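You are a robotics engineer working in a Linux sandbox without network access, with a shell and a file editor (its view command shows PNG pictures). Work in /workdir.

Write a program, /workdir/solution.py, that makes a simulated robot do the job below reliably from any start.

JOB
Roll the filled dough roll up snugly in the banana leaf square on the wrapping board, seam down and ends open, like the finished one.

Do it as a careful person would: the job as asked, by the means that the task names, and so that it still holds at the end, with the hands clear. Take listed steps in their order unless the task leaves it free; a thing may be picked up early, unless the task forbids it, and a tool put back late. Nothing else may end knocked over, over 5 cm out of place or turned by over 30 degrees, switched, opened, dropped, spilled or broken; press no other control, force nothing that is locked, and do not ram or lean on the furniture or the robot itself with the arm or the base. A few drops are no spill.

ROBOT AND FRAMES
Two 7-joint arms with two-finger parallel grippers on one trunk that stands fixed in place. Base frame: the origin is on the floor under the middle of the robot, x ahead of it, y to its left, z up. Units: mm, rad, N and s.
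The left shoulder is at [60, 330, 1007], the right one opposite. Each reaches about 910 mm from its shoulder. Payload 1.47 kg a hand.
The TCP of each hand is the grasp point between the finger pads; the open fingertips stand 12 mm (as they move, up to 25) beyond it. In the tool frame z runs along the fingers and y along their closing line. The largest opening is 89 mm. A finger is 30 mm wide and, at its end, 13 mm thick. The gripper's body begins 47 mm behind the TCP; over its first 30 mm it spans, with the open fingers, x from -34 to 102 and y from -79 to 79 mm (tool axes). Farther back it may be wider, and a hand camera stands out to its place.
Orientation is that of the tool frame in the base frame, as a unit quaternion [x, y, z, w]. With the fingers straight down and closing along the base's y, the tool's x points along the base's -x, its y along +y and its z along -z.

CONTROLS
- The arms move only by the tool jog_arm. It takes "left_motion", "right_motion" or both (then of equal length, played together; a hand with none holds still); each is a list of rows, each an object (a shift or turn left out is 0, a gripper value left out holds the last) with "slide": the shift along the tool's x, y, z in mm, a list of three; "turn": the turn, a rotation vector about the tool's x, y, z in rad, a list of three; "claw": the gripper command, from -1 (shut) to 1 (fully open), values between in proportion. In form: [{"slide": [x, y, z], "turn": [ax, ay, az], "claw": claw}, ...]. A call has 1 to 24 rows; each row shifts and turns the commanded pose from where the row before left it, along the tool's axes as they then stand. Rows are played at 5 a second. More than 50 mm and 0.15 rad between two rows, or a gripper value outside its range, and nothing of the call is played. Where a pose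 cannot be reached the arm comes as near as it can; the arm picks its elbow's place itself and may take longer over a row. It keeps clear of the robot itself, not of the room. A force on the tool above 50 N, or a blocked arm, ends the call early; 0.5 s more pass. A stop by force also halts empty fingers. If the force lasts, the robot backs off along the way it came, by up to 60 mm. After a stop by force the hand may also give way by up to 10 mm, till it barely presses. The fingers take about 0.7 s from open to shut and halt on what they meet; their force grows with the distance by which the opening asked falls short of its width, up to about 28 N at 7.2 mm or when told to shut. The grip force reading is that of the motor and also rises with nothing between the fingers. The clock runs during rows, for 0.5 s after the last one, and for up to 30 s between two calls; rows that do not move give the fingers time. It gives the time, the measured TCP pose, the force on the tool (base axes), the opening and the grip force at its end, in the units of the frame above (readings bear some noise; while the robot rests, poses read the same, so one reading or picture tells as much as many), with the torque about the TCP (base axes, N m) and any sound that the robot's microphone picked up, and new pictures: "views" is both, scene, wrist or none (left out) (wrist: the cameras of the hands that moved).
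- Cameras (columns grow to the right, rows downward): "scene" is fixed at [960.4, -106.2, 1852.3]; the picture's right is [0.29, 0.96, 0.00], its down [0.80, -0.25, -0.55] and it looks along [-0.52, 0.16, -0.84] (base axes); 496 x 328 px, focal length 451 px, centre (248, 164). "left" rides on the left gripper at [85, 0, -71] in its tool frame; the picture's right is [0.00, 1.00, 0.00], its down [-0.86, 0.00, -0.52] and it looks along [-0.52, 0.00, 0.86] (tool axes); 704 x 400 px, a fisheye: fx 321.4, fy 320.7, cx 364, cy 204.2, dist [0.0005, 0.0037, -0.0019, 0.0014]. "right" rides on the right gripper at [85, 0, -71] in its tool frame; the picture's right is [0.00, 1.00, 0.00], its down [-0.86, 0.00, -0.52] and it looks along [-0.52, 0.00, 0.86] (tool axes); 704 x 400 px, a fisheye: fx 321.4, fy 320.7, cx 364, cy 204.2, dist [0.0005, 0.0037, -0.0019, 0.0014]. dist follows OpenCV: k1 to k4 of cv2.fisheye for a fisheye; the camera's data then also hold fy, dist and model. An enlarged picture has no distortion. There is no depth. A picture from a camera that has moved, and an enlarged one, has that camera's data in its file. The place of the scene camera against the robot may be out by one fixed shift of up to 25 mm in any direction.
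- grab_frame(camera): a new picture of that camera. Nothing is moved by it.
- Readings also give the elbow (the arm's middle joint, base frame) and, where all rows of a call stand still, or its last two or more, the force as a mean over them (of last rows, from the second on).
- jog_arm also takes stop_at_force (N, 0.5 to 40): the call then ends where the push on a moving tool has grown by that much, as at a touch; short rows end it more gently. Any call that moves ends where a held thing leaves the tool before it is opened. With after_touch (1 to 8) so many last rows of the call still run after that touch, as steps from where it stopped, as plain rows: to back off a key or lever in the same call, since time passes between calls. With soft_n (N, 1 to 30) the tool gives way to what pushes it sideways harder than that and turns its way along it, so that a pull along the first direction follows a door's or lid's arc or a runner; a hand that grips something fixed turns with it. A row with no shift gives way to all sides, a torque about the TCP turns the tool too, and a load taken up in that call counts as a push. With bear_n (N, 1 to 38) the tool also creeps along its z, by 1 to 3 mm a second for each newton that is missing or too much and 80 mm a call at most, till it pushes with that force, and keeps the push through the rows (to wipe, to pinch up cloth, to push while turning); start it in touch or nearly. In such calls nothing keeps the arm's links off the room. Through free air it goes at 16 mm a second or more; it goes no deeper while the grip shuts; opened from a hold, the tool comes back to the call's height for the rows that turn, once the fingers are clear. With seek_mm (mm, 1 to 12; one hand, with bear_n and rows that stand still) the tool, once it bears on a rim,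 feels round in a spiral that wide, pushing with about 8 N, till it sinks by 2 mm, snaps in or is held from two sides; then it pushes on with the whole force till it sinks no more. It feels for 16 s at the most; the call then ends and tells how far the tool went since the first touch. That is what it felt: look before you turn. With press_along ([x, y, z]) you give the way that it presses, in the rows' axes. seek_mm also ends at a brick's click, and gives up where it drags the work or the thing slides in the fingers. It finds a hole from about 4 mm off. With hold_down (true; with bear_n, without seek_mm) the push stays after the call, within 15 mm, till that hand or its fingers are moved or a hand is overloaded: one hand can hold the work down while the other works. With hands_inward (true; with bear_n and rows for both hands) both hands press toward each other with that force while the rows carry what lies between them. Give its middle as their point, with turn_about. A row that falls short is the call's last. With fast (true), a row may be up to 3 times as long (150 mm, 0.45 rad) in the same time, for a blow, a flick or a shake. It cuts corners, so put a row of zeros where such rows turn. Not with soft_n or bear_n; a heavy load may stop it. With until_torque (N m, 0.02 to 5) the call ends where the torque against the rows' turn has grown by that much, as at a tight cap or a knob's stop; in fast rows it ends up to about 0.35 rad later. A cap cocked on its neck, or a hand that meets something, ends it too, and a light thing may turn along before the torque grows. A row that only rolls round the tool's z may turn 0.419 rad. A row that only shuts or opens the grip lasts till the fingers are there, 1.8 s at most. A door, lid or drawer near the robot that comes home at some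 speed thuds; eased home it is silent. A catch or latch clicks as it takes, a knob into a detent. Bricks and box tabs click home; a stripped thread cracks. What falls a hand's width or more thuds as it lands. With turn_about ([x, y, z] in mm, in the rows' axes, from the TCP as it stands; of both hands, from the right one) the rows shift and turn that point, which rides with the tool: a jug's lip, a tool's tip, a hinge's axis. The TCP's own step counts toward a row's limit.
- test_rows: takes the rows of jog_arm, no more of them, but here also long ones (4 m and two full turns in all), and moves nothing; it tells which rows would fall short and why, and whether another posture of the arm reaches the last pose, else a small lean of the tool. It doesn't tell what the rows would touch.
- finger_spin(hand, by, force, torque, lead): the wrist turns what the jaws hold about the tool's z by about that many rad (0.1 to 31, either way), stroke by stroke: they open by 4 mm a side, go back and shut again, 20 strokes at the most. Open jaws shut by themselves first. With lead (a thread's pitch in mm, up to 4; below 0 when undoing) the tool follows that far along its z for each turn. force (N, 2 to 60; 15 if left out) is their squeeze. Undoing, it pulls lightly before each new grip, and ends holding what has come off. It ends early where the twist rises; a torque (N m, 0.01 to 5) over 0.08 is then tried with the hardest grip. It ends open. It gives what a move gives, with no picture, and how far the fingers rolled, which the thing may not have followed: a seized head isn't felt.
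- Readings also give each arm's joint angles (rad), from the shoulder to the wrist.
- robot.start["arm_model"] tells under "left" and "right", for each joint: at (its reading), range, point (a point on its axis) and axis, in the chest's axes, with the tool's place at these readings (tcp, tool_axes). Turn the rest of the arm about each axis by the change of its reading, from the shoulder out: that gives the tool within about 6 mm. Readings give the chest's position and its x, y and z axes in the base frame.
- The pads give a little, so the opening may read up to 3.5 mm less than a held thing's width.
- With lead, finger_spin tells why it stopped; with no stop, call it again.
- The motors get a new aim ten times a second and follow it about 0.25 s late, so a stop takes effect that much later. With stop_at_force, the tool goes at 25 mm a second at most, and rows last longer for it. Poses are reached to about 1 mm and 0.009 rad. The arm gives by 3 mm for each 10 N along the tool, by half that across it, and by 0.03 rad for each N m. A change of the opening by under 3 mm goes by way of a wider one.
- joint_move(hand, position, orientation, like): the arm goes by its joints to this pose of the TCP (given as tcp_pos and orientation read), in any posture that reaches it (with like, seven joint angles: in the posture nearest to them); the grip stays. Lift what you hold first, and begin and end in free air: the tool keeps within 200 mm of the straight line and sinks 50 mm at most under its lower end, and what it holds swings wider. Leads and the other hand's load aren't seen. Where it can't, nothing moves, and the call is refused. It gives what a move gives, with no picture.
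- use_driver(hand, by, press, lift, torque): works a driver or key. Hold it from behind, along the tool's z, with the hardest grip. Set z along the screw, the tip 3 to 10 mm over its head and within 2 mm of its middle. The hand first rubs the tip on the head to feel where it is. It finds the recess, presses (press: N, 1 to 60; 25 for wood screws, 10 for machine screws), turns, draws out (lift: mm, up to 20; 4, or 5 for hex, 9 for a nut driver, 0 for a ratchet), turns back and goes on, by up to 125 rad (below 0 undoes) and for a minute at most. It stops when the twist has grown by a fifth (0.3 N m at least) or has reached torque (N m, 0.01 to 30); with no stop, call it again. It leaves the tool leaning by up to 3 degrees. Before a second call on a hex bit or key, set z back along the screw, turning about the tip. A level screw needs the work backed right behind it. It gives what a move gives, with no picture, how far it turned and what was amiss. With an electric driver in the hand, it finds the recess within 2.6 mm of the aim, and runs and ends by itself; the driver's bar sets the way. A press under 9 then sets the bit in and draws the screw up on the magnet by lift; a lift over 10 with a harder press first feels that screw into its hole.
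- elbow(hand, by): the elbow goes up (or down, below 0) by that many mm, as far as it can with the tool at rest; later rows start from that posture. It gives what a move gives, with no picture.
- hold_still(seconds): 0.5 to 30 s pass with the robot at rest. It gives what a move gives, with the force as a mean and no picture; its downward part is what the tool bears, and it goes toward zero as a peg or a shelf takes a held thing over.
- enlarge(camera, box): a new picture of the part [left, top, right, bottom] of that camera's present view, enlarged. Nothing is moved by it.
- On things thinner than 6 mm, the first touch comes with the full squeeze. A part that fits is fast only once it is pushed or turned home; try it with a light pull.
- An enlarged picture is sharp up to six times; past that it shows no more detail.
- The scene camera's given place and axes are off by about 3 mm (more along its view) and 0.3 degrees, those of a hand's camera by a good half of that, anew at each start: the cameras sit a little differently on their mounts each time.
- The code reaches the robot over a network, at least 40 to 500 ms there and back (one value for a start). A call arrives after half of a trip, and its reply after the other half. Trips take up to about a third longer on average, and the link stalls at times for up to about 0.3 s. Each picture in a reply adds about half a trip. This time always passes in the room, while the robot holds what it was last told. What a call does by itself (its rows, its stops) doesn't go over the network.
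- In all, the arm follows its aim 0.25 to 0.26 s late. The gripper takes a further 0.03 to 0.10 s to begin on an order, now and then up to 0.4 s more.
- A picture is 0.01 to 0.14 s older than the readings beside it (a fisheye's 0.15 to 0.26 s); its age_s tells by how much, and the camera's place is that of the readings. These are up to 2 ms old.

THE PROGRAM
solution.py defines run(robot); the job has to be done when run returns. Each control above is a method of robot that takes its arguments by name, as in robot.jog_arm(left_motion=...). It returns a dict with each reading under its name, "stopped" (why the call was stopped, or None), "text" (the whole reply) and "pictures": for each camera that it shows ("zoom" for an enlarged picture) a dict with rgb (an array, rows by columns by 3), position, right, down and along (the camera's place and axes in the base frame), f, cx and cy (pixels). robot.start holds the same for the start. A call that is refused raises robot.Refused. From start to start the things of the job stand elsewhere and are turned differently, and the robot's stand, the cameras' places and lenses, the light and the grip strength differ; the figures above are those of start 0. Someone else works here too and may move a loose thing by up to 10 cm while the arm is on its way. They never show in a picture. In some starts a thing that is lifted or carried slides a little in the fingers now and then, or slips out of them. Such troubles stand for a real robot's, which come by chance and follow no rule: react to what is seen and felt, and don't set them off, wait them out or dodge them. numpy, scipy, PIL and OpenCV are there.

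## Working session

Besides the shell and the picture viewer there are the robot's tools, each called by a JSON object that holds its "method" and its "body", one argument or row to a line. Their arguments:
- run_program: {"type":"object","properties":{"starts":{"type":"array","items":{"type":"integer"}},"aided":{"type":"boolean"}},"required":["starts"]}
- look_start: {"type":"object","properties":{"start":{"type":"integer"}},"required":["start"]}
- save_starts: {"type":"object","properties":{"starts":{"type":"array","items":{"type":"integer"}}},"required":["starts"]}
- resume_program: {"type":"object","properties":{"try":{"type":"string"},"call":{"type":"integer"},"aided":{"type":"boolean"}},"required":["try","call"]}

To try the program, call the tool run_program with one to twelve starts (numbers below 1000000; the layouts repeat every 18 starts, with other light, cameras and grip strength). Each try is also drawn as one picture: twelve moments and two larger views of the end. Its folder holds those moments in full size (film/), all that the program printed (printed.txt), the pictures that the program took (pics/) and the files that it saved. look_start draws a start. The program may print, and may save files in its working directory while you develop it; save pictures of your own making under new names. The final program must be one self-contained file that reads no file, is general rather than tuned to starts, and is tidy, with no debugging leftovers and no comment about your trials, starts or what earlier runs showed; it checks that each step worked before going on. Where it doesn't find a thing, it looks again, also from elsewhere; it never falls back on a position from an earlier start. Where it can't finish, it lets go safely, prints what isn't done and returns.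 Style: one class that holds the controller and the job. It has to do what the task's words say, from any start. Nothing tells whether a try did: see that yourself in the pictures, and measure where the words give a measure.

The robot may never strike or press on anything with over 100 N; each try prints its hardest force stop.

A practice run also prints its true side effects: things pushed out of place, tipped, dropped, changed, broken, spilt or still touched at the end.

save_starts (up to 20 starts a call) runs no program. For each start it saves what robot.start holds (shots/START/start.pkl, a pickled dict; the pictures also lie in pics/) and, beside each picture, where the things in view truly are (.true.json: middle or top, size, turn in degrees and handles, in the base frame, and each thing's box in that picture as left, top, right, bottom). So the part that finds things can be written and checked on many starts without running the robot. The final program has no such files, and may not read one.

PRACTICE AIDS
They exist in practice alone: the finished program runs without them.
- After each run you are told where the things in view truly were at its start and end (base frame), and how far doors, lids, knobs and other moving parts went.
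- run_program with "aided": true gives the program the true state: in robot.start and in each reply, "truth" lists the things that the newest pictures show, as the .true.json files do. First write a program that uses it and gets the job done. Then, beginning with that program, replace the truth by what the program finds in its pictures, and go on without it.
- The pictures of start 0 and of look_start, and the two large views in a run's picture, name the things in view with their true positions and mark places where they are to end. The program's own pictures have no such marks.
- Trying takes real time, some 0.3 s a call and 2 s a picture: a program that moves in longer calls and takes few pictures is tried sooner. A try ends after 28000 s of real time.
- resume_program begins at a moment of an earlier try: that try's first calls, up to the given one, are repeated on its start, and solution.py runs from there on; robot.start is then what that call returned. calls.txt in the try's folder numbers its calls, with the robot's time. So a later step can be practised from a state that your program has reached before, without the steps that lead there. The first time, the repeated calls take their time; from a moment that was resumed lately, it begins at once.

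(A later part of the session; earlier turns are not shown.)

{"method": "run_program", "body": {
  "starts": [0,6,10,17,12,15,5,3,4,11,9,2],
  "aided": true
}}

```text
start 0: the program ran to its end; ended at 275 s after 132 calls; force stops 0; side effects: none; picture: runs/063_start0/film.png
truly, at the start (base frame, mm): banana leaf square middle [597.0, 21.0, 818.0]; filled dough roll middle [439.0, 258.0, 813.0], turned -118.0 degrees; blue saucer middle [428.0, 241.0, 808.0], turned 124.0 degrees; starch tub lid middle [658.0, 233.0, 897.0], turned 135.0 degrees; starch tub middle [658.0, 233.0, 850.0], turned 135.0 degrees; steel mixing bowl middle [580.0, 438.0, 845.0], turned 135.0 degrees; wrapping board middle [599.0, 23.0, 809.0], turned -45.0 degrees; bean tub lid middle [753.0, 350.0, 897.0], turned 135.0 degrees
truly, at the end (base frame, mm): banana leaf square middle [570.0, -11.0, 828.0]; filled dough roll middle [568.0, -10.0, 827.0], turned 136.0 degrees; blue saucer middle [428.0, 241.0, 808.0], turned 124.0 degrees; wrapping board middle [599.0, 23.0, 809.0], turned -45.0 degrees; starch tub lid middle [658.0, 233.0, 897.0], turned 135.0 degrees; starch tub middle [658.0, 233.0, 850.0], turned 135.0 degrees; finished leaf roll middle [746.0, -166.0, 815.0], turned -53.0 degrees; white saucer middle [746.0, -166.0, 808.0], turned 135.0 degrees; steel mixing bowl middle [580.0, 438.0, 845.0], turned 135.0 degrees; bean tub lid middle [753.0, 350.0, 897.0], turned 135.0 degrees; bean tub middle [753.0, 350.0, 850.0], turned 135.0 degrees
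variant {'SIDE': -8, 'YAW': 0, 'DRAG': 0}
cal [ 0.1 -0.3 -0. ]
overh t140 c 72.1 (-20 -59 -1) (86 -62 10) (-16 57 -1) (86 53 6) top 32 D [72.2 -0.8  9. ] y1 t2
let    t169 (49 -62 12) (109 -65 10) (55 53 17) (116 50 9) top 19 D [72.9 -1.5  8. ] y1 t3
   w 26.6 16.4
grip   t194 (56 -62 7) (112 -59 0) (51 52 4) (115 53 0) top 24 D [72.9 -1.5 10. ] y1 t7
roll t229 35..67 (34 -60 13) (66 -63 9) (31 53 3) (69 55 7) top 25 D [51.7 -1.4  9. ] y1 t8
roll t272 35..67 (34 -60 13) (66 -63 9) (31 53 3) (69 55 7) top 25 D [51.7 -1.4  9. ] y1 t8
The roll lies closed on the board, seam down.

start 6: the program ran to its end; ended at 302 s after 150 calls; force stops 0; side effects: none; picture: runs/063_start6/film.png
truly, at the start (base frame, mm): banana leaf square middle [628.0, -74.0, 818.0]; filled dough roll middle [356.0, 176.0, 808.0], turned -162.0 degrees; blue saucer middle [435.0, 74.0, 808.0], turned 135.0 degrees; wrapping board middle [630.0, -72.0, 809.0], turned -47.0 degrees; starch tub lid middle [693.0, 127.0, 897.0], turned 135.0 degrees; steel mixing bowl middle [615.0, 332.0, 845.0], turned 135.0 degrees; starch tub middle [693.0, 127.0, 850.0], turned 135.0 degrees; finished leaf roll middle [781.0, -272.0, 815.0], turned -53.0 degrees; white saucer middle [781.0, -272.0, 808.0], turned 135.0 degrees
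truly, at the end (base frame, mm): banana leaf square middle [598.0, -104.0, 828.0]; filled dough roll middle [598.0, -105.0, 827.0], turned 133.0 degrees; blue saucer middle [435.0, 74.0, 808.0], turned 135.0 degrees; wrapping board middle [630.0, -72.0, 809.0], turned -47.0 degrees; starch tub lid middle [693.0, 127.0, 897.0], turned 135.0 degrees; starch tub middle [693.0, 127.0, 850.0], turned 135.0 degrees; finished leaf roll middle [781.0, -272.0, 815.0], turned -53.0 degrees; white saucer middle [781.0, -272.0, 808.0], turned 135.0 degrees; steel mixing bowl middle [615.0, 332.0, 845.0], turned 135.0 degrees; bean tub lid middle [788.0, 244.0, 897.0], turned 135.0 degrees; bean tub middle [788.0, 244.0, 850.0], turned 135.0 degrees
variant {'SIDE': -8, 'YAW': 0, 'DRAG': 0}
cal [-1.1  0.4  0. ]
   hold? False 21.7 0.1 None t 43.9
The dough is not in the hand; looking for it again.
overh t173 c 72.8 (-25 -57 -4) (86 -60 4) (-22 58 -3) (89 55 5) top 31 D [73.2  0.   9. ] y1 t2
let    t201 (46 -60 9) (105 -67 3) (55 55 17) (118 48 0) top 20 D [73.2  0.   9. ] y1 t2
   w 26.2 15.9
grip   t224 (60 -60 12) (119 -55 0) (54 54 5) (115 59 0) top 25 D [72.5 -2.1  8. ] y0 t1
roll t258 36..65 (38 -60 13) (65 -61 8) (32 55 10) (68 59 3) top 25 D [52.  -2.1  9. ] y0 t5
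roll t299 35..65 (37 -59 12) (65 -61 8) (31 55 9) (68 59 3) top 25 D [50.6 -2.1  9. ] y0 t7
The roll lies closed on the board, seam down.

start 10: the program ran to its end; ended at 250 s after 132 calls; force stops 0; side effects: none; picture: runs/063_start10/film.png
truly, at the start (base frame, mm): banana leaf square middle [435.0, -150.0, 818.0]; filled dough roll middle [384.0, 150.0, 813.0], turned 57.0 degrees; wrapping board middle [438.0, -150.0, 809.0], turned -106.0 degrees; blue saucer middle [406.0, 137.0, 808.0], turned 89.0 degrees; finished leaf roll middle [410.0, -395.0, 815.0], turned -98.0 degrees; starch tub lid middle [630.0, -50.0, 897.0], turned 90.0 degrees; white saucer middle [410.0, -395.0, 808.0], turned 90.0 degrees; starch tub middle [630.0, -50.0, 850.0], turned 90.0 degrees
truly, at the end (base frame, mm): banana leaf square middle [393.0, -138.0, 829.0]; filled dough roll middle [393.0, -138.0, 827.0], turned -106.0 degrees; blue saucer middle [406.0, 137.0, 808.0], turned 89.0 degrees; starch tub lid middle [630.0, -50.0, 897.0], turned 90.0 degrees; starch tub middle [630.0, -50.0, 850.0], turned 90.0 degrees; wrapping board middle [438.0, -150.0, 809.0], turned -106.0 degrees; steel mixing bowl middle [720.0, 150.0, 845.0], turned 90.0 degrees; finished leaf roll middle [410.0, -395.0, 815.0], turned -98.0 degrees; white saucer middle [410.0, -395.0, 808.0], turned 90.0 degrees; bean tub lid middle [780.0, -35.0, 897.0], turned 90.0 degrees; bean tub middle [780.0, -35.0, 850.0], turned 90.0 degrees; soup spoon middle [885.0, 110.0, 809.0], turned 94.0 degrees
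variant {'SIDE': -8, 'YAW': 0, 'DRAG': 0}
cal [-0.3  0.5 -0. ]
overh t124 c 72.3 (-19 -58 -1) (85 -61 6) (-17 57 -1) (88 54 5) top 33 D [73.6 -1.4  9. ] y-1 t6
let    t152 (53 -62 14) (112 -61 8) (51 54 15) (113 54 8) top 19 D [75.1 -3.   9. ] y0 t0
   w 26.5 18.4
grip   t174 (59 -63 8) (113 -60 0) (52 52 6) (112 55 0) top 25 D [72.5 -4.8  9. ] y0 t11
roll t207 34..64 (34 -61 13) (65 -62 10) (30 52 6) (66 56 8) top 25 D [50.4 -4.   9. ] y0 t3
roll t247 34..64 (34 -61 7) (65 -62 10) (31 53 6) (66 56 8) top 25 D [50.1 -3.1  9. ] y0 t3
The roll lies closed on the board, seam down.

start 17: the program ran to its end; ended at 378 s after 221 calls; force stops 0; side effects: none; picture: runs/063_start17/film.png
truly, at the start (base frame, mm): banana leaf square middle [532.0, -34.0, 818.0]; filled dough roll middle [369.0, 200.0, 813.0], turned -43.0 degrees; wrapping board middle [534.0, -32.0, 809.0], turned -45.0 degrees; blue saucer middle [369.0, 200.0, 808.0], turned 137.0 degrees; finished leaf roll middle [710.0, -202.0, 815.0], turned -53.0 degrees; white saucer middle [711.0, -202.0, 808.0], turned 135.0 degrees; starch tub lid middle [622.0, 198.0, 897.0], turned 135.0 degrees; starch tub middle [622.0, 198.0, 850.0], turned 135.0 degrees; steel mixing bowl middle [544.0, 403.0, 845.0], turned 135.0 degrees
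truly, at the end (base frame, mm): banana leaf square middle [516.0, -54.0, 830.0]; filled dough roll middle [520.0, -48.0, 827.0], turned -46.0 degrees; finished leaf roll middle [710.0, -202.0, 815.0], turned -53.0 degrees; white saucer middle [711.0, -202.0, 808.0], turned 135.0 degrees; wrapping board middle [534.0, -32.0, 809.0], turned -45.0 degrees; steel mixing bowl middle [544.0, 403.0, 845.0], turned 135.0 degrees
variant {'SIDE': -8, 'YAW': 0, 'DRAG': 0, 'ABORT': 1}
cal [ 0.1  0.2 -0. ]
Beginning anew: trial.
overh t268 c 72.0 (-20 -59 3) (85 -61 6) (-16 56 15) (87 53 3) top 34 D [72.3 -1.   9. ] y1 t7
let    t294 (38 -61 16) (95 -61 9) (45 53 23) (93 50 19) top 25 D [72.3 -1.   9. ] y1 t7
   w 26.0 7.0
grip   t342 (36 -59 2) (85 -62 12) (42 55 2) (90 53 6) top 27 D [73.8 -1.   9. ] y0 t10
   STOP t344 stopped in row 2 (right hand): the held thing left the tool; the comma carry set_on_seam
   hold? False 21.2 0.0 stopped in row 2 (right hand): the held thing left the tool; t 344.1
   hold? False 21.2 0.0 stopped in row 2 (right hand): the held thing left the tool; t 344.1
Beginning anew: the roll slipped from the fingers.
The dough is not rolled up in the leaf: the leaf is not to be seen.

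start 12: the program ran to its end; ended at 337 s after 165 calls; force stops 0; side effects: none; picture: runs/063_start12/film.png
truly, at the start (base frame, mm): banana leaf square middle [590.0, -64.0, 818.0]; filled dough roll middle [419.0, 151.0, 813.0], turned -136.0 degrees; steel mixing bowl middle [580.0, 368.0, 845.0], turned 135.0 degrees; starch tub lid middle [658.0, 163.0, 897.0], turned 135.0 degrees; starch tub middle [658.0, 163.0, 850.0], turned 135.0 degrees; blue saucer middle [388.0, 143.0, 808.0], turned 127.0 degrees; bean tub lid middle [753.0, 279.0, 897.0], turned 135.0 degrees; bean tub middle [753.0, 279.0, 850.0], turned 135.0 degrees; soup spoon middle [725.0, 456.0, 809.0], turned 139.0 degrees; wrapping board middle [592.0, -61.0, 809.0], turned -43.0 degrees
truly, at the end (base frame, mm): banana leaf square middle [569.0, -101.0, 826.0]; filled dough roll middle [567.0, -100.0, 828.0], turned 137.0 degrees; blue saucer middle [388.0, 143.0, 808.0], turned 127.0 degrees; wrapping board middle [620.0, -29.0, 809.0], turned -42.0 degrees; starch tub lid middle [658.0, 163.0, 897.0], turned 135.0 degrees; starch tub middle [658.0, 163.0, 850.0], turned 135.0 degrees; finished leaf roll middle [746.0, -237.0, 815.0], turned -53.0 degrees; white saucer middle [746.0, -237.0, 808.0], turned 135.0 degrees; steel mixing bowl middle [580.0, 368.0, 845.0], turned 135.0 degrees; bean tub lid middle [753.0, 279.0, 897.0], turned 135.0 degrees; bean tub middle [753.0, 279.0, 850.0], turned 135.0 degrees
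variant {'SIDE': 0, 'YAW': 0, 'DRAG': 8}
cal [-3.2  1.5  0. ]
   hold? False 22.1 0.0 None t 42.1
The dough is not in the hand; looking for it again.
   STOP t112 stopped in row 4 (right hand): the held thing left the tool; the comma carry pick_dough
   hold? False 21.7 0.1 stopped in row 4 (right hand): the held thing left the tool; t 112.6
   hold? False 21.7 0.1 stopped in row 4 (right hand): the held thing left the tool; t 112.6
The dough is not in the hand; looking for it again.
overh t195 c 75.3 (-21 -62 -2) (90 -63 11) (-19 54 -1) (91 52 6) top 33 D [76.6 -1.7  9. ] y1 t3
let    t224 (58 -63 10) (123 -58 12) (53 52 11) (117 56 9) top 22 D [76.6 -1.7  9. ] y1 t3
drag   t235 (58 -63 10) (124 -59 12) (53 52 10) (117 56 9) top 23 D [76.6 -1.7  9. ] y1 t3
   w 26.1 12.0
grip   t256 (58 -62 10) (119 -59 1) (57 51 4) (112 55 11) top 27 D [76.6 -3.1 10. ] y-1 t19
roll t292 29..65 (24 -62 7) (63 -68 15) (29 49 4) (68 53 11) top 24 D [50.3 -4.5 10. ] y0 t8
roll t334 28..65 (24 -62 7) (63 -68 15) (29 49 4) (67 52 11) top 24 D [50.3 -4.5 10. ] y0 t8
The roll lies closed on the board, seam down.

start 15: the program ran to its end; ended at 329 s after 169 calls; force stops 0; side effects: none; picture: runs/063_start15/film.png
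truly, at the start (base frame, mm): banana leaf square middle [614.0, -174.0, 818.0]; filled dough roll middle [342.0, 28.0, 808.0], turned 63.0 degrees; starch tub lid middle [693.0, 57.0, 897.0], turned 135.0 degrees; blue saucer middle [435.0, 4.0, 808.0], turned 135.0 degrees; starch tub middle [693.0, 57.0, 850.0], turned 135.0 degrees; steel mixing bowl middle [615.0, 262.0, 845.0], turned 135.0 degrees; wrapping board middle [616.0, -172.0, 809.0], turned -42.0 degrees; bean tub lid middle [788.0, 173.0, 897.0], turned 135.0 degrees
truly, at the end (base frame, mm): banana leaf square middle [587.0, -208.0, 829.0]; filled dough roll middle [586.0, -208.0, 827.0], turned -41.0 degrees; blue saucer middle [435.0, 4.0, 808.0], turned 135.0 degrees; wrapping board middle [616.0, -172.0, 809.0], turned -42.0 degrees; starch tub lid middle [693.0, 57.0, 897.0], turned 135.0 degrees; starch tub middle [693.0, 57.0, 850.0], turned 135.0 degrees; finished leaf roll middle [781.0, -343.0, 815.0], turned -53.0 degrees; white saucer middle [781.0, -343.0, 808.0], turned 135.0 degrees; steel mixing bowl middle [615.0, 262.0, 845.0], turned 135.0 degrees; bean tub lid middle [788.0, 173.0, 897.0], turned 135.0 degrees; bean tub middle [788.0, 173.0, 850.0], turned 135.0 degrees
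variant {'SIDE': 0, 'YAW': 0, 'DRAG': 8}
cal [0.6 1.2 0. ]
hold [0. 0. 0.] 68.0
   hold? False 68.2 0.1 None t 43.4
The dough is not in the hand; looking for it again.
   STOP t82 stopped in row 7 (right hand): the held thing left the tool; the comma carry lay_dough
   hold? False 21.8 0.1 stopped in row 7 (right hand): the held thing left the tool; t 82.6
   hold? False 21.8 0.1 stopped in row 7 (right hand): the held thing left the tool; t 82.6
The dough is not in the hand; looking for it again.
overh t198 c 72.3 (-19 -61 -1) (84 -60 8) (-19 54 -1) (90 54 7) top 34 D [73.1 -1.6  9. ] y0 t8
let    t225 (54 -61 11) (116 -57 8) (48 54 14) (109 58 8) top 20 D [73.1 -1.6  9. ] y0 t7
drag   t235 (54 -61 11) (114 -57 9) (48 54 13) (109 57 8) top 21 D [73.1 -1.6  9. ] y0 t7
   w 26.4 13.8
grip   t250 (55 -61 6) (114 -57 0) (48 53 6) (115 54 0) top 25 D [73.1 -1.6  9. ] y0 t22
roll t285 29..63 (28 -60 7) (65 -59 8) (27 54 6) (64 56 12) top 25 D [48.4 -1.1  9. ] y1 t4
roll t326 29..64 (28 -60 8) (66 -58 14) (27 54 6) (65 56 10) top 25 D [49.1 -1.8  9. ] y1 t3
The roll lies closed on the board, seam down.

start 5: the program ran to its end; ended at 347 s after 173 calls; force stops 0; side effects: none; picture: runs/063_start5/film.png
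truly, at the start (base frame, mm): banana leaf square middle [652.0, -128.0, 818.0]; filled dough roll middle [389.0, -14.0, 808.0], turned -65.0 degrees; blue saucer middle [470.0, 39.0, 808.0], turned 135.0 degrees; starch tub lid middle [728.0, 92.0, 897.0], turned 135.0 degrees; steel mixing bowl middle [651.0, 297.0, 845.0], turned 135.0 degrees; starch tub middle [728.0, 92.0, 850.0], turned 135.0 degrees
truly, at the end (base frame, mm): banana leaf square middle [629.0, -157.0, 830.0]; filled dough roll middle [630.0, -160.0, 827.0], turned 141.0 degrees; blue saucer middle [470.0, 39.0, 808.0], turned 135.0 degrees; wrapping board middle [654.0, -125.0, 809.0], turned -38.0 degrees; starch tub lid middle [728.0, 92.0, 897.0], turned 135.0 degrees; starch tub middle [728.0, 92.0, 850.0], turned 135.0 degrees; finished leaf roll middle [817.0, -308.0, 815.0], turned -53.0 degrees; white saucer middle [817.0, -308.0, 808.0], turned 135.0 degrees; steel mixing bowl middle [651.0, 297.0, 845.0], turned 135.0 degrees; bean tub lid middle [824.0, 209.0, 897.0], turned 135.0 degrees; bean tub middle [824.0, 209.0, 850.0], turned 135.0 degrees
variant {'SIDE': 0, 'YAW': 0, 'DRAG': 8}
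cal [ 0.4 -0.3 -0. ]
hold [0. 0. 0.] 68.0
overh t204 c 72.3 (-21 -56 -2) (89 -58 8) (-18 58 -1) (87 56 5) top 30 D [72.6 -2.4  9. ] y1 t7
let    t235 (54 -58 12) (113 -53 5) (47 58 11) (107 61 7) top 21 D [72.6 -2.4  9. ] y2 t7
drag   t247 (53 -59 12) (113 -53 6) (46 57 10) (107 61 7) top 21 D [72.6 -2.4  9. ] y2 t7
   w 26.7 13.8
grip   t263 (58 -57 16) (108 -57 0) (58 58 8) (115 57 1) top 28 D [74.  -2.6  9. ] y1 t4
roll t300 39..70 (36 -58 15) (65 -62 13) (38 57 12) (73 57 6) top 30 D [54.7 -3.9  9. ] y-1 t2
roll t344 39..71 (36 -58 14) (69 -58 11) (38 56 12) (73 57 6) top 30 D [54.7 -3.9  9. ] y-1 t2
The roll lies closed on the board, seam down.

start 3: the program ran to its end; ended at 340 s after 167 calls; force stops 0; side effects: none; picture: runs/063_start3/film.png
truly, at the start (base frame, mm): banana leaf square middle [662.0, -61.0, 818.0]; filled dough roll middle [514.0, 119.0, 813.0], turned 112.0 degrees; blue saucer middle [489.0, 130.0, 808.0], turned 115.0 degrees; wrapping board middle [664.0, -59.0, 809.0], turned -44.0 degrees; starch tub lid middle [728.0, 163.0, 897.0], turned 135.0 degrees
truly, at the end (base frame, mm): banana leaf square middle [636.0, -92.0, 829.0]; filled dough roll middle [636.0, -93.0, 828.0], turned -43.0 degrees; blue saucer middle [489.0, 130.0, 808.0], turned 115.0 degrees; wrapping board middle [664.0, -59.0, 809.0], turned -44.0 degrees; starch tub lid middle [728.0, 163.0, 897.0], turned 135.0 degrees; starch tub middle [728.0, 163.0, 850.0], turned 135.0 degrees; finished leaf roll middle [817.0, -237.0, 815.0], turned -53.0 degrees; white saucer middle [817.0, -237.0, 808.0], turned 135.0 degrees; steel mixing bowl middle [651.0, 368.0, 845.0], turned 135.0 degrees; bean tub lid middle [824.0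, 279.0, 897.0], turned 135.0 degrees; bean tub middle [824.0, 279.0, 850.0], turned 135.0 degrees
variant {'SIDE': 0, 'YAW': 0, 'DRAG': 8, 'AGAIN': 1}
cal [ 0.4 -1.  -0. ]
overh t134 c 73.3 (-21 -57 -1) (84 -62 6) (-16 58 -1) (90 54 4) top 33 D [73.8 -1.9  9. ] y0 t7
let    t162 (54 -60 13) (116 -54 5) (49 55 9) (108 60 8) top 21 D [73.8 -1.9  9. ] y0 t6
drag   t173 (53 -58 15) (114 -56 5) (51 56 8) (112 58 8) top 22 D [73.8 -1.9  9. ] y-3 t5
   w 26.5 15.2
grip   t189 (61 -62 5) (112 -57 0) (52 52 7) (111 58 0) top 29 D [73.7 -4.8 10. ] y1 t9
roll t224 35..67 (36 -61 10) (66 -64 8) (32 53 10) (71 58 5) top 27 D [51.8 -3.7  9. ] y1 t7
The free end has sprung out; turning it under again.
   w 26.5 15.6
grip   t260 (37 -61 5) (65 -63 10) (33 53 7) (71 58 10) top 29 D [51.8 -3.7 11. ] y1 t7
roll t295 36..68 (37 -61 5) (66 -63 7) (33 55 10) (73 58 4) top 28 D [54. -3. 10.] y0 t11
roll t337 36..67 (35 -60 10) (65 -63 7) (33 55 8) (72 59 5) top 27 D [52.5 -3.  10. ] y1 t8
The roll lies closed on the board, seam down.

start 4: the program ran to its end; ended at 291 s after 153 calls; force stops 0; side effects: none; picture: runs/063_start4/film.png
truly, at the start (base frame, mm): banana leaf square middle [636.0, -62.0, 818.0]; filled dough roll middle [520.0, 202.0, 808.0], turned 119.0 degrees; blue saucer middle [449.0, 140.0, 808.0], turned 139.0 degrees; wrapping board middle [638.0, -59.0, 809.0], turned -44.0 degrees; starch tub lid middle [728.0, 163.0, 897.0], turned 135.0 degrees; steel mixing bowl middle [651.0, 368.0, 845.0], turned 135.0 degrees
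truly, at the end (base frame, mm): banana leaf square middle [607.0, -93.0, 828.0]; filled dough roll middle [606.0, -94.0, 827.0], turned -43.0 degrees; blue saucer middle [449.0, 140.0, 808.0], turned 139.0 degrees; wrapping board middle [638.0, -59.0, 809.0], turned -44.0 degrees; starch tub lid middle [728.0, 163.0, 897.0], turned 135.0 degrees; starch tub middle [728.0, 163.0, 850.0], turned 135.0 degrees; finished leaf roll middle [817.0, -237.0, 815.0], turned -53.0 degrees; white saucer middle [817.0, -237.0, 808.0], turned 135.0 degrees; steel mixing bowl middle [651.0, 368.0, 845.0], turned 135.0 degrees; bean tub lid middle [824.0, 279.0, 897.0], turned 135.0 degrees; bean tub middle [824.0, 279.0, 850.0], turned 135.0 degrees
variant {'SIDE': -4, 'YAW': -12, 'DRAG': 0}
cal [1.  1.4 0. ]
hold [0. 0. 0.] 68.0
overh t162 c 72.3 (-17 -65 -1) (87 -59 9) (-22 50 -2) (89 56 5) top 32 D [73.3 -2.2  9. ] y0 t6
let    t189 (60 -61 10) (122 -57 4) (49 53 13) (112 58 3) top 20 D [74.7 -2.2  9. ] y2 t1
   w 26.0 15.2
grip   t212 (57 -60 5) (118 -58 0) (50 53 7) (117 57 0) top 25 D [73.3 -2.2  9. ] y0 t14
roll t246 32..65 (35 -62 5) (69 -59 6) (29 52 8) (63 55 7) top 26 D [51.3 -4.   9. ] y1 t4
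roll t288 32..65 (35 -62 5) (69 -59 5) (29 52 8) (63 55 6) top 25 D [49.9 -4.   9. ] y1 t2
The roll lies closed on the board, seam down.

start 11: the program ran to its end; ended at 253 s after 132 calls; force stops 0; side effects: none; picture: runs/063_start11/film.png
truly, at the start (base frame, mm): banana leaf square middle [629.0, -87.0, 818.0]; filled dough roll middle [487.0, 124.0, 813.0], turned -126.0 degrees; blue saucer middle [479.0, 155.0, 808.0], turned 153.0 degrees; starch tub lid middle [693.0, 127.0, 897.0], turned 135.0 degrees; steel mixing bowl middle [615.0, 332.0, 845.0], turned 135.0 degrees; starch tub middle [693.0, 127.0, 850.0], turned 135.0 degrees; bean tub lid middle [788.0, 244.0, 897.0], turned 135.0 degrees; wrapping board middle [631.0, -85.0, 809.0], turned -44.0 degrees; bean tub middle [788.0, 244.0, 850.0], turned 135.0 degrees
truly, at the end (base frame, mm): banana leaf square middle [601.0, -114.0, 829.0]; filled dough roll middle [600.0, -115.0, 827.0], turned 135.0 degrees; blue saucer middle [479.0, 155.0, 808.0], turned 153.0 degrees; wrapping board middle [631.0, -85.0, 809.0], turned -44.0 degrees; starch tub lid middle [693.0, 127.0, 897.0], turned 135.0 degrees; starch tub middle [693.0, 127.0, 850.0], turned 135.0 degrees; finished leaf roll middle [781.0, -272.0, 815.0], turned -53.0 degrees; white saucer middle [781.0, -272.0, 808.0], turned 135.0 degrees; steel mixing bowl middle [615.0, 332.0, 845.0], turned 135.0 degrees; bean tub lid middle [788.0, 244.0, 897.0], turned 135.0 degrees; bean tub middle [788.0, 244.0, 850.0], turned 135.0 degrees
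variant {'SIDE': -4, 'YAW': -12, 'DRAG': 0}
cal [-2.7  0.6 -0. ]
overh t126 c 72.4 (-23 -55 -2) (86 -59 10) (-19 60 -1) (87 56 11) top 31 D [72.2 -0.9  9. ] y2 t9
let    t151 (53 -58 12) (114 -55 6) (49 57 14) (109 60 7) top 20 D [72.9 -0.2  9. ] y2 t5
   w 25.6 15.0
grip   t178 (58 -59 10) (118 -53 0) (52 55 3) (115 58 3) top 27 D [72.9 -1.6  9. ] y1 t12
roll t210 33..68 (34 -57 14) (65 -60 5) (29 55 10) (72 59 2) top 30 D [52.4 -0.7  9. ] y0 t1
roll t250 33..68 (33 -58 14) (65 -60 5) (30 55 11) (72 59 2) top 28 D [52.4 -0.7  9. ] y0 t1
The roll lies closed on the board, seam down.

start 9: the program ran to its end; ended at 295 s after 148 calls; force stops 0; side effects: none; picture: runs/063_start9/film.png
truly, at the start (base frame, mm): banana leaf square middle [615.0, -148.0, 818.0]; filled dough roll middle [461.0, 132.0, 813.0], turned 16.0 degrees; blue saucer middle [468.0, 86.0, 808.0], turned 129.0 degrees; starch tub lid middle [693.0, 57.0, 897.0], turned 135.0 degrees; steel mixing bowl middle [615.0, 262.0, 845.0], turned 135.0 degrees; wrapping board middle [617.0, -146.0, 809.0], turned -47.0 degrees; starch tub middle [693.0, 57.0, 850.0], turned 135.0 degrees; bean tub lid middle [788.0, 173.0, 897.0], turned 135.0 degrees; bean tub middle [788.0, 173.0, 850.0], turned 135.0 degrees; soup spoon middle [760.0, 350.0, 809.0], turned 139.0 degrees
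truly, at the end (base frame, mm): banana leaf square middle [584.0, -176.0, 829.0]; filled dough roll middle [583.0, -177.0, 827.0], turned -46.0 degrees; blue saucer middle [468.0, 86.0, 808.0], turned 129.0 degrees; wrapping board middle [617.0, -146.0, 809.0], turned -47.0 degrees; starch tub lid middle [693.0, 57.0, 897.0], turned 135.0 degrees; starch tub middle [693.0, 57.0, 850.0], turned 135.0 degrees; finished leaf roll middle [781.0, -343.0, 815.0], turned -53.0 degrees; white saucer middle [781.0, -343.0, 808.0], turned 135.0 degrees; steel mixing bowl middle [615.0, 262.0, 845.0], turned 135.0 degrees; bean tub lid middle [788.0, 173.0, 897.0], turned 135.0 degrees; bean tub middle [788.0, 173.0, 850.0], turned 135.0 degrees
variant {'SIDE': -4, 'YAW': -12, 'DRAG': 0}
cal [-0.6  0.4 -0. ]
nudged
overh t164 c 73.0 (-23 -57 -3) (87 -57 7) (-24 58 -3) (88 58 4) top 33 D [73.2  0.5  9. ] y2 t2
let    t193 (53 -58 14) (113 -58 1) (50 58 13) (114 57 0) top 21 D [73.2  0.5  9. ] y2 t2
   w 26.1 17.1
grip   t216 (62 -58 11) (115 -58 0) (56 56 9) (119 58 0) top 28 D [73.9 -0.2  9. ] y1 t5
roll t250 34..64 (38 -58 15) (67 -59 9) (32 56 9) (66 58 9) top 26 D [49.9 -1.   9. ] y1 t5
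roll t292 34..64 (38 -58 15) (67 -59 9) (32 56 9) (66 58 9) top 26 D [49.9 -1.   9. ] y1 t5
The roll lies closed on the board, seam down.

start 2: the program ran to its end; ended at 325 s after 150 calls; force stops 0; side effects: none; picture: runs/063_start2/film.png
truly, at the start (base frame, mm): banana leaf square middle [638.0, -140.0, 818.0]; filled dough roll middle [450.0, 54.0, 813.0], turned -1.0 degrees; blue saucer middle [448.0, 83.0, 808.0], turned 145.0 degrees; wrapping board middle [640.0, -138.0, 809.0], turned -45.0 degrees; starch tub lid middle [728.0, 92.0, 897.0], turned 135.0 degrees; steel mixing bowl middle [651.0, 297.0, 845.0], turned 135.0 degrees
truly, at the end (base frame, mm): banana leaf square middle [612.0, -171.0, 830.0]; filled dough roll middle [612.0, -172.0, 827.0], turned -44.0 degrees; blue saucer middle [448.0, 83.0, 808.0], turned 145.0 degrees; wrapping board middle [640.0, -138.0, 809.0], turned -45.0 degrees; starch tub lid middle [728.0, 92.0, 897.0], turned 135.0 degrees; starch tub middle [728.0, 92.0, 850.0], turned 135.0 degrees; finished leaf roll middle [817.0, -308.0, 815.0], turned -53.0 degrees; white saucer middle [817.0, -308.0, 808.0], turned 135.0 degrees; steel mixing bowl middle [651.0, 297.0, 845.0], turned 135.0 degrees; bean tub lid middle [824.0, 209.0, 897.0], turned 135.0 degrees; bean tub middle [824.0, 209.0, 850.0], turned 135.0 degrees
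variant {'SIDE': -4, 'YAW': -12, 'DRAG': 0}
cal [-2.2 -0.2  0. ]
overh t182 c 72.5 (-20 -59 -1) (84 -61 6) (-19 56 -1) (89 55 9) top 33 D [72.5 -2.7  9. ] y0 t9
let    t214 (52 -60 10) (111 -57 7) (48 55 12) (107 57 9) top 21 D [72.5 -2.7  9. ] y0 t8
   w 26.2 13.6
grip   t240 (61 -60 11) (109 -58 0) (54 54 3) (115 55 2) top 29 D [74.6 -3.4  9. ] y1 t9
roll t278 35..68 (37 -60 15) (66 -63 11) (33 54 10) (70 56 9) top 27 D [52.  -3.4  9. ] y1 t3
roll t321 35..67 (37 -60 15) (66 -63 11) (33 54 10) (70 56 9) top 27 D [52.  -3.4  9. ] y1 t3
The roll lies closed on the board, seam down.
```

```bash
cd /workdir; ls; cat build.sh; wc -l src/*
```

```text
__pycache__
all_scene.png
bl.py
build.sh
e1.py
e10.py
e11.py
e12.py
e13.py
e14.py
e15.py
e16.py
e17.py
e18.py
e19.py
e2.py
e20.py
e21.py
e22.py
e23.py
e3.py
e4.py
e5.py
e6.py
e7.py
e8.py
e9.py
exp.sh
kin.py
kk.py
km.py
lib.py
m.png
m1.png
mont.py
ov.py
pics
post.py
pv.py
reach.py
res.py
runs
rv.py
shots
sk.py
sm.py
sm2.py
solution.py
src
st.py
start0
strip.py
t1.py
t2.py
t3.py
tg.py
tw.py
vt1.py
vt2.py
vt3.py
vt4.py
vt5.py
vt6.pkl
vt6.py
vt7.py
vt8.py
xp
#!/bin/bash
cd /workdir; cat src/a_head.py src/a2_pictures.py src/b_motion.py src/c_vision.py src/d_job.py > solution.py
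[ -n "$1" ] && cat src/x_dev.py src/x_var.py >> solution.py
[ "$1" = exp -o "$1" = res ] && cat src/x_exp.py >> solution.py
[ "$1" = res ] && cat src/x_res.py >> solution.py
python3 -c "import solution"
  148 src/a2_pictures.py
   80 src/a_head.py
  158 src/b_motion.py
  152 src/c_vision.py
  370 src/d_job.py
    9 src/v_test.py
   79 src/x_aided.py
   88 src/x_dev.py
   20 src/x_exp.py
    8 src/x_res.py
    2 src/x_var.py
 1114 total
```

```bash
cd /workdir; cat src/a_head.py src/a2_pictures.py src/b_motion.py
```

```text
"""Rolls the filled dough roll up in the banana leaf square, seam down and ends open.

The work is described in the board's frame: u runs from the board's near edge away from
the robot, v along that edge to the left, z up from the board's top.

1. The dough is laid across the leaf, and the leaf is slid till it overhangs the near edge.
2. The short flap is scooped up and held against the dough, and both are turned half round.
3. The short flap is laid over the dough; the left hand keeps it down.
4. The long flap is scooped up, rolled over the short one and drawn tight.
5. The roll is lifted a little and set down on the free end, which its weight then holds.
"""
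import cv2
import numpy as np
from scipy import ndimage, optimize
from scipy.spatial.transform import Rotation

UP = np.array([0.0, 0.0, 1.0])
COUNTER_Z, SAUCER_Z, RIM_Z, BOARD_Z = 800.0, 804.5, 815.0, 818.0
BOARD_SIZE = (190.0, 260.0)
LEAF_SIZE = (150.0, 115.0)
LEAF_RIM = 1.2         # the leaf's brown rim, which lies outside its green
DOUGH_SIZE = (26.0, 72.0)
DOUGH_MIDDLE = 8.5     # height of the dough's middle over what it lies on
SHORT_FLAP = 56.0      # leaf between its near edge and the middle of the dough
OVERHANG = 20.0        # leaf beyond the board's edge, for a finger to get under
SEAM_U = 53.0          # where the finished roll is set down
ASIDE = -8.0           # the right hand works this far off the middle, to leave the left room
GRIP = 22.0            # the opening that holds the dough without crushing it
END_GRIP = 68.0        # the same for a hold by its ends
NEAR, MIDDLE, FAR = -1, 0, 1
AHEAD = np.array([550.0, 0.0, BOARD_Z])
RIGHT_SHOULDER = np.array([60.0, -330.0, 1007.0])
ARM_REACH = 750.0
LOOKOUTS = ((450, -100, 1100), (400, 120, 1100), (480, -300, 1100))
LEFT_REST = np.array([330.0, 520.0, 1150.0])
LEFT_WAYS = ((130, 100), (170, 140), (220, 200), (280, 160), (150, 220))
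HOVER_WAYS = ((0, 190), (70, 190), (140, 190), (140, 260))
WRIST_WAYS = ((-35, 0, 90), (-35, 0, 130), (-35, -60, 130), (-70, -60, 130), (0, -100, 170))
LEFT_POSTURE = (0.2, 0.2, 0.25, 2.5, -0.5, -0.7, -1.4)
RIGHT_POSTURE = (0.5, 0.0, 0.0, 1.9, 0.0, 1.4, -1.5)
WRIST_OVER = (1.0, -0.3, 0.0, 2.9, 1.6, -0.9, 0.9)


class Setback(Exception):
    """A step did not come out as it should."""


def unit(vector):
    return np.asarray(vector, float) / np.linalg.norm(vector)


def heading(angle):
    return np.array([np.cos(angle), np.sin(angle), 0.0])


def wrap(angle, period=2 * np.pi):
    return (angle + period / 2) % period - period / 2


def nearest(angle, to):
    """Of the two headings of a line, the one nearer to the heading `to`."""
    return to + wrap(angle - to, np.pi)


def at_height(point, z):
    return np.array([point[0], point[1], z])


def tool_axes(along, closing):
    """Orientation with the fingers pointing `along` and closing on the line `closing`."""
    z = unit(along)
    y = unit(closing - z * (closing @ z))
    return np.column_stack([np.cross(y, z), y, z])


def tip_reach(width):
    """How far the fingertips stand beyond the TCP at this opening."""
    return np.sqrt(55.0 ** 2 - (width / 2 - 9.0) ** 2) - 29.0


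def colours_at(picture, points):
    """The colours that a hand's camera shows at a grid of points; black where it shows none."""
    rays = points - picture["position"]
    right, down, along = (rays @ picture[axis] for axis in ("right", "down", "along"))
    off_axis = np.hypot(right, down) + 1e-9
    angle = np.arctan2(off_axis, along)
    scale = angle * np.polyval([*picture["dist"][::-1], 1], angle ** 2) / off_axis
    columns = picture["cx"] + picture["f"] * scale * right
    rows = picture["cy"] + picture["fy"] * scale * down
    return cv2.remap(np.ascontiguousarray(picture["rgb"]), columns.astype("f4"), rows.astype("f4"),
                     cv2.INTER_LINEAR).astype("f4")


def grid(centre, angle, along, across):
    """Level grid of points: its rows lie `along` the heading, its columns `across` it."""
    return (centre + np.multiply.outer(along, heading(angle))[:, None]
            + np.multiply.outer(across, heading(angle + np.pi / 2))[None])


def is_green(colours):
    red, green, blue = np.moveaxis(colours, -1, 0)
    return green - np.maximum(red, blue) > 0.045 * (red + green + blue + 20)


def is_wood(colours):
    red, green, blue = np.moveaxis(colours, -1, 0)
    total = red + green + blue + 20
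    return (red - green > 0.05 * total) & (red - blue > 0.125 * total) & (green > 1.2 * blue)


def is_blue(colours):
    return colours[..., 2] > 1.3 * colours[..., 0]


def is_yellow(colours):
    red, green, blue = np.moveaxis(colours, -1, 0)
    return (green > 1.5 * blue) & (green > 0.82 * red) & (green < red)


def is_shown(colours):
    """False for the black fingers and for what lies outside the picture."""
    return colours.max(-1) > 55


def greenness(colours):
    return colours[..., 1] - colours[..., 0]


def warmth(colours):
    return colours[..., 0] - colours[..., 2]


def whiteness(colours):
    """High for the white dough and for its yellow filling."""
    white = colours.min(-1) + np.minimum(warmth(colours), 0)
    return np.where(is_yellow(colours), colours[..., 1], np.maximum(white, 0.5 * colours.min(-1)))


def bareness(colours):
    """High for the dough and low for the leaf, in the light as in a shadow."""
    return -300 * greenness(colours) / (colours.sum(-1) + 20)


def box_mean(values, size, step):
    return cv2.blur(values.astype("f4"), tuple(int(side / step / 2) * 2 + 1 for side in size[::-1]))


def rim_mean(values, size, step, width=12):
    outer = np.add(size, 2 * width)
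    return ((box_mean(values, outer, step) * np.prod(outer)
             - box_mean(values, size, step) * np.prod(size)) / (np.prod(outer) - np.prod(size)))


def leaf_score(colours, step):
    """How well a leaf square on wood fits at each point; about 1 at best."""
    green, wood = is_green(colours) * 1.0, is_wood(colours) * 1.0
    inside = box_mean(green - (is_shown(colours) & (green == 0)), LEAF_SIZE, step)
    return inside * 0.6 + rim_mean(wood - green, LEAF_SIZE, step) * 0.4


def board_score(colours, step):
    wood = is_wood(colours) * 1.0
    other = is_shown(colours) & (wood == 0) & ~is_green(colours)
    return box_mean(wood - other, BOARD_SIZE, step) - rim_mean(wood, BOARD_SIZE, step)


def dough_score(colours, step):
    """By how much a patch of the dough's shape is whiter than each of its four sides.

    The stripe of filling counts too: a lamp's glare on the counter may have the same shape,
    and at the counter's edge the floor on one side may be as bright as the dough.
    """
    white = np.log(whiteness(colours) + 10)
    around = np.where(colours.any(-1), white, 6.0)
    sides, ends = box_mean(around, (6, 50), step), box_mean(around, (18, 6), step)
    beside = [np.roll(sides, round(19 / step) * way, 0) for way in (-1, 1)]
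    beyond = [np.roll(ends, round(42 / step) * way, 1) for way in (-1, 1)]
    least, next_least = np.sort(box_mean(white, (22, 62), step)
                                - np.array(beside + beyond), 0)[:2]
    yellow = is_yellow(colours)
    filling = box_mean(yellow, (10, 44), step)
    stripe = np.maximum(filling - box_mean(yellow, DOUGH_SIZE, step), 0)
    return least * (1 + filling) + 1.5 * stripe * np.clip(next_least, 0, 1)


def search(picture, score, centre, reach, step):
    """The best fit of a shape on the level of `centre`: its score, middle and heading."""
    ticks = np.arange(-reach - 150, reach + 150, step)
    within = np.hypot(*np.meshgrid(ticks, ticks)) < reach
    best = (-np.inf, centre, 0.0)
    for angle in np.radians(np.arange(-90, 90, 5)):
        points = grid(centre, angle, ticks, ticks)
        at_hand = np.linalg.norm((points - RIGHT_SHOULDER)[..., :2], axis=-1) < ARM_REACH
        scores = np.where(within & at_hand, score(colours_at(picture, points), step), -np.inf)
        peak = np.unravel_index(scores.argmax(), scores.shape)
        if scores[peak] > best[0]:
            best = (scores[peak], points[peak], angle)
    return best


def fit_edges(picture, feature, centre, angle, size, reach):
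    """Moves the sides of a level box onto the edges where `feature` falls off outward.

    Gives the box's middle, heading and size; a side that is not seen follows the one opposite.
    """
    half = np.array(size) / 2
    for reach in (reach, 3.0):
        steps = np.arange(-reach - 2, reach + 2, 0.25)
        equations, shifts = [], []
        for side in range(4):
            places = np.linspace(-0.8, 0.8, 25) * half[1 - side % 2]
            points = grid(centre, angle + side * np.pi / 2, half[side % 2] + steps, places)
            colours = colours_at(picture, points)
            fall = -ndimage.gaussian_filter1d(feature(colours), 3, axis=0, order=1)[8:-8]
            clear = (fall.max(0) > 1.2) & (colours.max(-1).min(0) > 25)
            equations += [[*np.eye(4)[side], -place] for place in places[clear]]
            shifts += list(steps[8:-8][fall.argmax(0)][clear])
        equations += [[0.1, 0, 0.1, 0, 0], [0, 0.1, 0, 0.1, 0]]
        shifts += list(0.1 * (size - 2 * half))
        equations, shifts = np.array(equations), np.array(shifts)
        *out, turn = optimize.least_squares(lambda x: equations @ x - shifts, np.zeros(5),
                                            loss="soft_l1", f_scale=0.3).x
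        centre = grid(centre, angle, [(out[0] - out[2]) / 2], [(out[1] - out[3]) / 2])[0, 0]
        half = half + np.add(out[:2], out[2:]) / 2
        angle += turn
    return centre, angle, 2 * half


class LeafRoller:
    def __init__(self, robot):
        self.robot = robot
        self.last = robot.start
        self.rest_axes = self.pose("left")[1]
        self.rest_posture = None
        self.left_at_work = False
        self.spin = np.pi / 2          # heading of the right hand's closing line, unwrapped
        self.turned = False            # right hand half a turn round, camera on its right
        self.aside = 0.0               # the v at which the right hand works
        self.grip = GRIP               # the opening with which the right hand holds
        self.camera_error = np.zeros(3)
        self.origin = self.yaw = None  # the board's frame
        self.leaf = None               # middle of the leaf's near edge, heading of its length
        self.dough = None              # where the dough was last seen

    # ------------------------------------------------------------------ moving

    def pose(self, hand):
        return (np.array(self.last[hand + "_tcp_pos"], float),
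                Rotation.from_quat(self.last[hand + "_orientation"]).as_matrix())

    def rows(self, hand, path, step, turn):
        """The rows that lead from the measured pose through (position, axes, opening) poses."""
        position, axes = self.pose(hand)
        rows = []
        for goal, goal_axes, width in path:
            twist = Rotation.from_matrix(axes.T @ goal_axes).as_rotvec()
            count = int(max(1, np.ceil(np.linalg.norm(goal - position) / step),
                            np.ceil(np.linalg.norm(twist) / turn)))
            for _ in range(count):
                row = {"slide": (axes.T @ (goal - position) / count).tolist(),
                       "turn": (twist / count).tolist()}
                if width is not None:
                    row["claw"] = float(np.clip(width / 44.5 - 1, -1, 1))
                rows.append(row)
                axes = axes @ Rotation.from_rotvec(twist / count).as_matrix()
            position, axes = goal, goal_axes
        return rows

    def can_reach(self, hand, path):
        reply = self.robot.test_rows(**{hand + "_motion": self.rows(hand, path, 1000.0, 3.0)})
        return "would fall short" not in reply["text"]

    def play(self, hand, path, step=40.0, turn=0.14, wait=1, **options):
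        rows = self.rows(hand, path, step, turn) + [{"slide": [0, 0, 0]}] * wait
        for first in range(0, len(rows), 24):
            self.last = self.robot.jog_arm(**{hand + "_motion": rows[first:first + 24]}, **options)
            if self.last["stopped"]:
                return self.last["stopped"]
        if np.linalg.norm(self.pose(hand)[0] - path[-1][0]) > 12:
            return "out of reach"
        return None

    def move(self, hand, path, carrying=False, **options):
        """Goes through the poses; gives the reason of a stop, if there was one.

        A flap that slides off a finger also stops the robot, as a lost load: then it goes on.
        """
        for _ in range(4):
            stopped = self.play(hand, path, **options)
            if "left the tool" not in str(stopped) or carrying and not self.holding():
                break
            gaps = [np.linalg.norm(position - self.pose(hand)[0]) for position, _, _ in path]
            path = path[np.argmin(gaps):]
        return stopped

    def go(self, hand, path, settle=False, **options):
        """Like move, for a path that has to be played to its end."""
        stopped = self.move(hand, path, **options)
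        if stopped == "out of reach" or settle and not stopped:
            stopped = self.move(hand, path[-1:])
        if stopped:
            raise Setback("the %s hand was stopped: %s" % (hand, stopped))

    def together(self, left, right):
        """Moves both hands at once through equally many poses that lie close together."""
        self.last = self.robot.jog_arm(left_motion=self.rows("left", left, 40.0, 0.14),
                                       right_motion=self.rows("right", right, 40.0, 0.14))
        if self.last["stopped"]:
            raise Setback("the hands were stopped: %s" % self.last["stopped"])

    def swing(self, hand, goals, posture):
        """Changes the arm's posture, going by its joints to the first goal it finds a way to."""
        for position, axes, _ in goals:
            try:
                self.last = self.robot.joint_move(
                    hand=hand, position=position.tolist(), like=list(posture),
                    orientation=Rotation.from_matrix(axes).as_quat().tolist())
            except self.robot.Refused:
                continue
            if self.last["stopped"]:
                raise Setback("the %s arm was stopped: %s" % (hand, self.last["stopped"]))
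            return
        raise Setback("the %s arm found no way" % hand)

    def upright(self, tips, spin, width):
        """Right-hand path to fingers straight down, closing along the heading `spin`.

        The wrist can't turn round and round, so the way from the last heading is spelled out.
        """
        start = self.pose("right")[0]
        goal = tips + UP * tip_reach(width)
        count = int(abs(spin - self.spin) / 1.2) + 1
        path = [(start + (goal - start) * share,
                 tool_axes(-UP, heading(self.spin + (spin - self.spin) * share)), width)
                for share in np.linspace(0, 1, count + 1)[1:]]
        self.spin = spin
        return path

    # ------------------------------------------------------------------ the board's frame

    def direction(self, u, v, z):
        return u * heading(self.yaw) + v * heading(self.yaw + np.pi / 2) + z * UP

    def point(self, u, v, z):
        return self.origin + self.direction(u, v, z)

    def local(self, point):
        offset = np.asarray(point, float) - self.origin
        return np.array([offset @ heading(self.yaw), offset @ heading(self.yaw + np.pi / 2),
                         offset[2]])

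    def finger(self, side, u, z, lean, width):
        """Right-hand pose with the inner tip edge of one finger (or their middle) at u, z.

        The fingers close along u; a positive lean tilts the hand toward the robot, in degrees.
        """
        lean = np.radians(lean)
        along = self.direction(np.sin(lean), 0, -np.cos(lean))
        across = self.direction(np.cos(lean), 0, np.sin(lean))
        position = (self.point(u, self.aside, z) - side * across * width / 2
                    - along * tip_reach(width))
        return position, tool_axes(along, -across if self.turned else across), width

    def stroke(self, side, points, pace=3.0):
        """Poses that lead a fingertip slowly through (u, z, lean, opening) points."""
        points = np.array(points, float)
        path = []
        for start, goal in zip(points, points[1:]):
            du, dz, dlean, dwidth = np.abs(goal - start)
            count = int(np.ceil(max(np.hypot(du, dz), dlean / 1.5, dwidth / 2, 0.1) / pace))
            path += [self.finger(side, *(start + (goal - start) * (i + 1) / count))
                     for i in range(count)]
        return path

    def trace(self, side, points, pace=3.0):
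        """Plays a stroke piece by piece, each from the measured pose, so errors don't add up."""
        for piece in zip(points, points[1:]):
            self.go("right", self.stroke(side, piece, pace), wait=0)

    def left_finger(self, u, v, z):
        """Left-hand pose, shut and reaching in from the left, its lower tip edge at u, v, z."""
        slant = np.radians(60)
        along = self.direction(0, -np.sin(slant), -np.cos(slant))
        across = self.direction(0, -np.cos(slant), np.sin(slant))
        return self.point(u, v, z) + 7 * across - along * tip_reach(0), tool_axes(along, -across), 0
```

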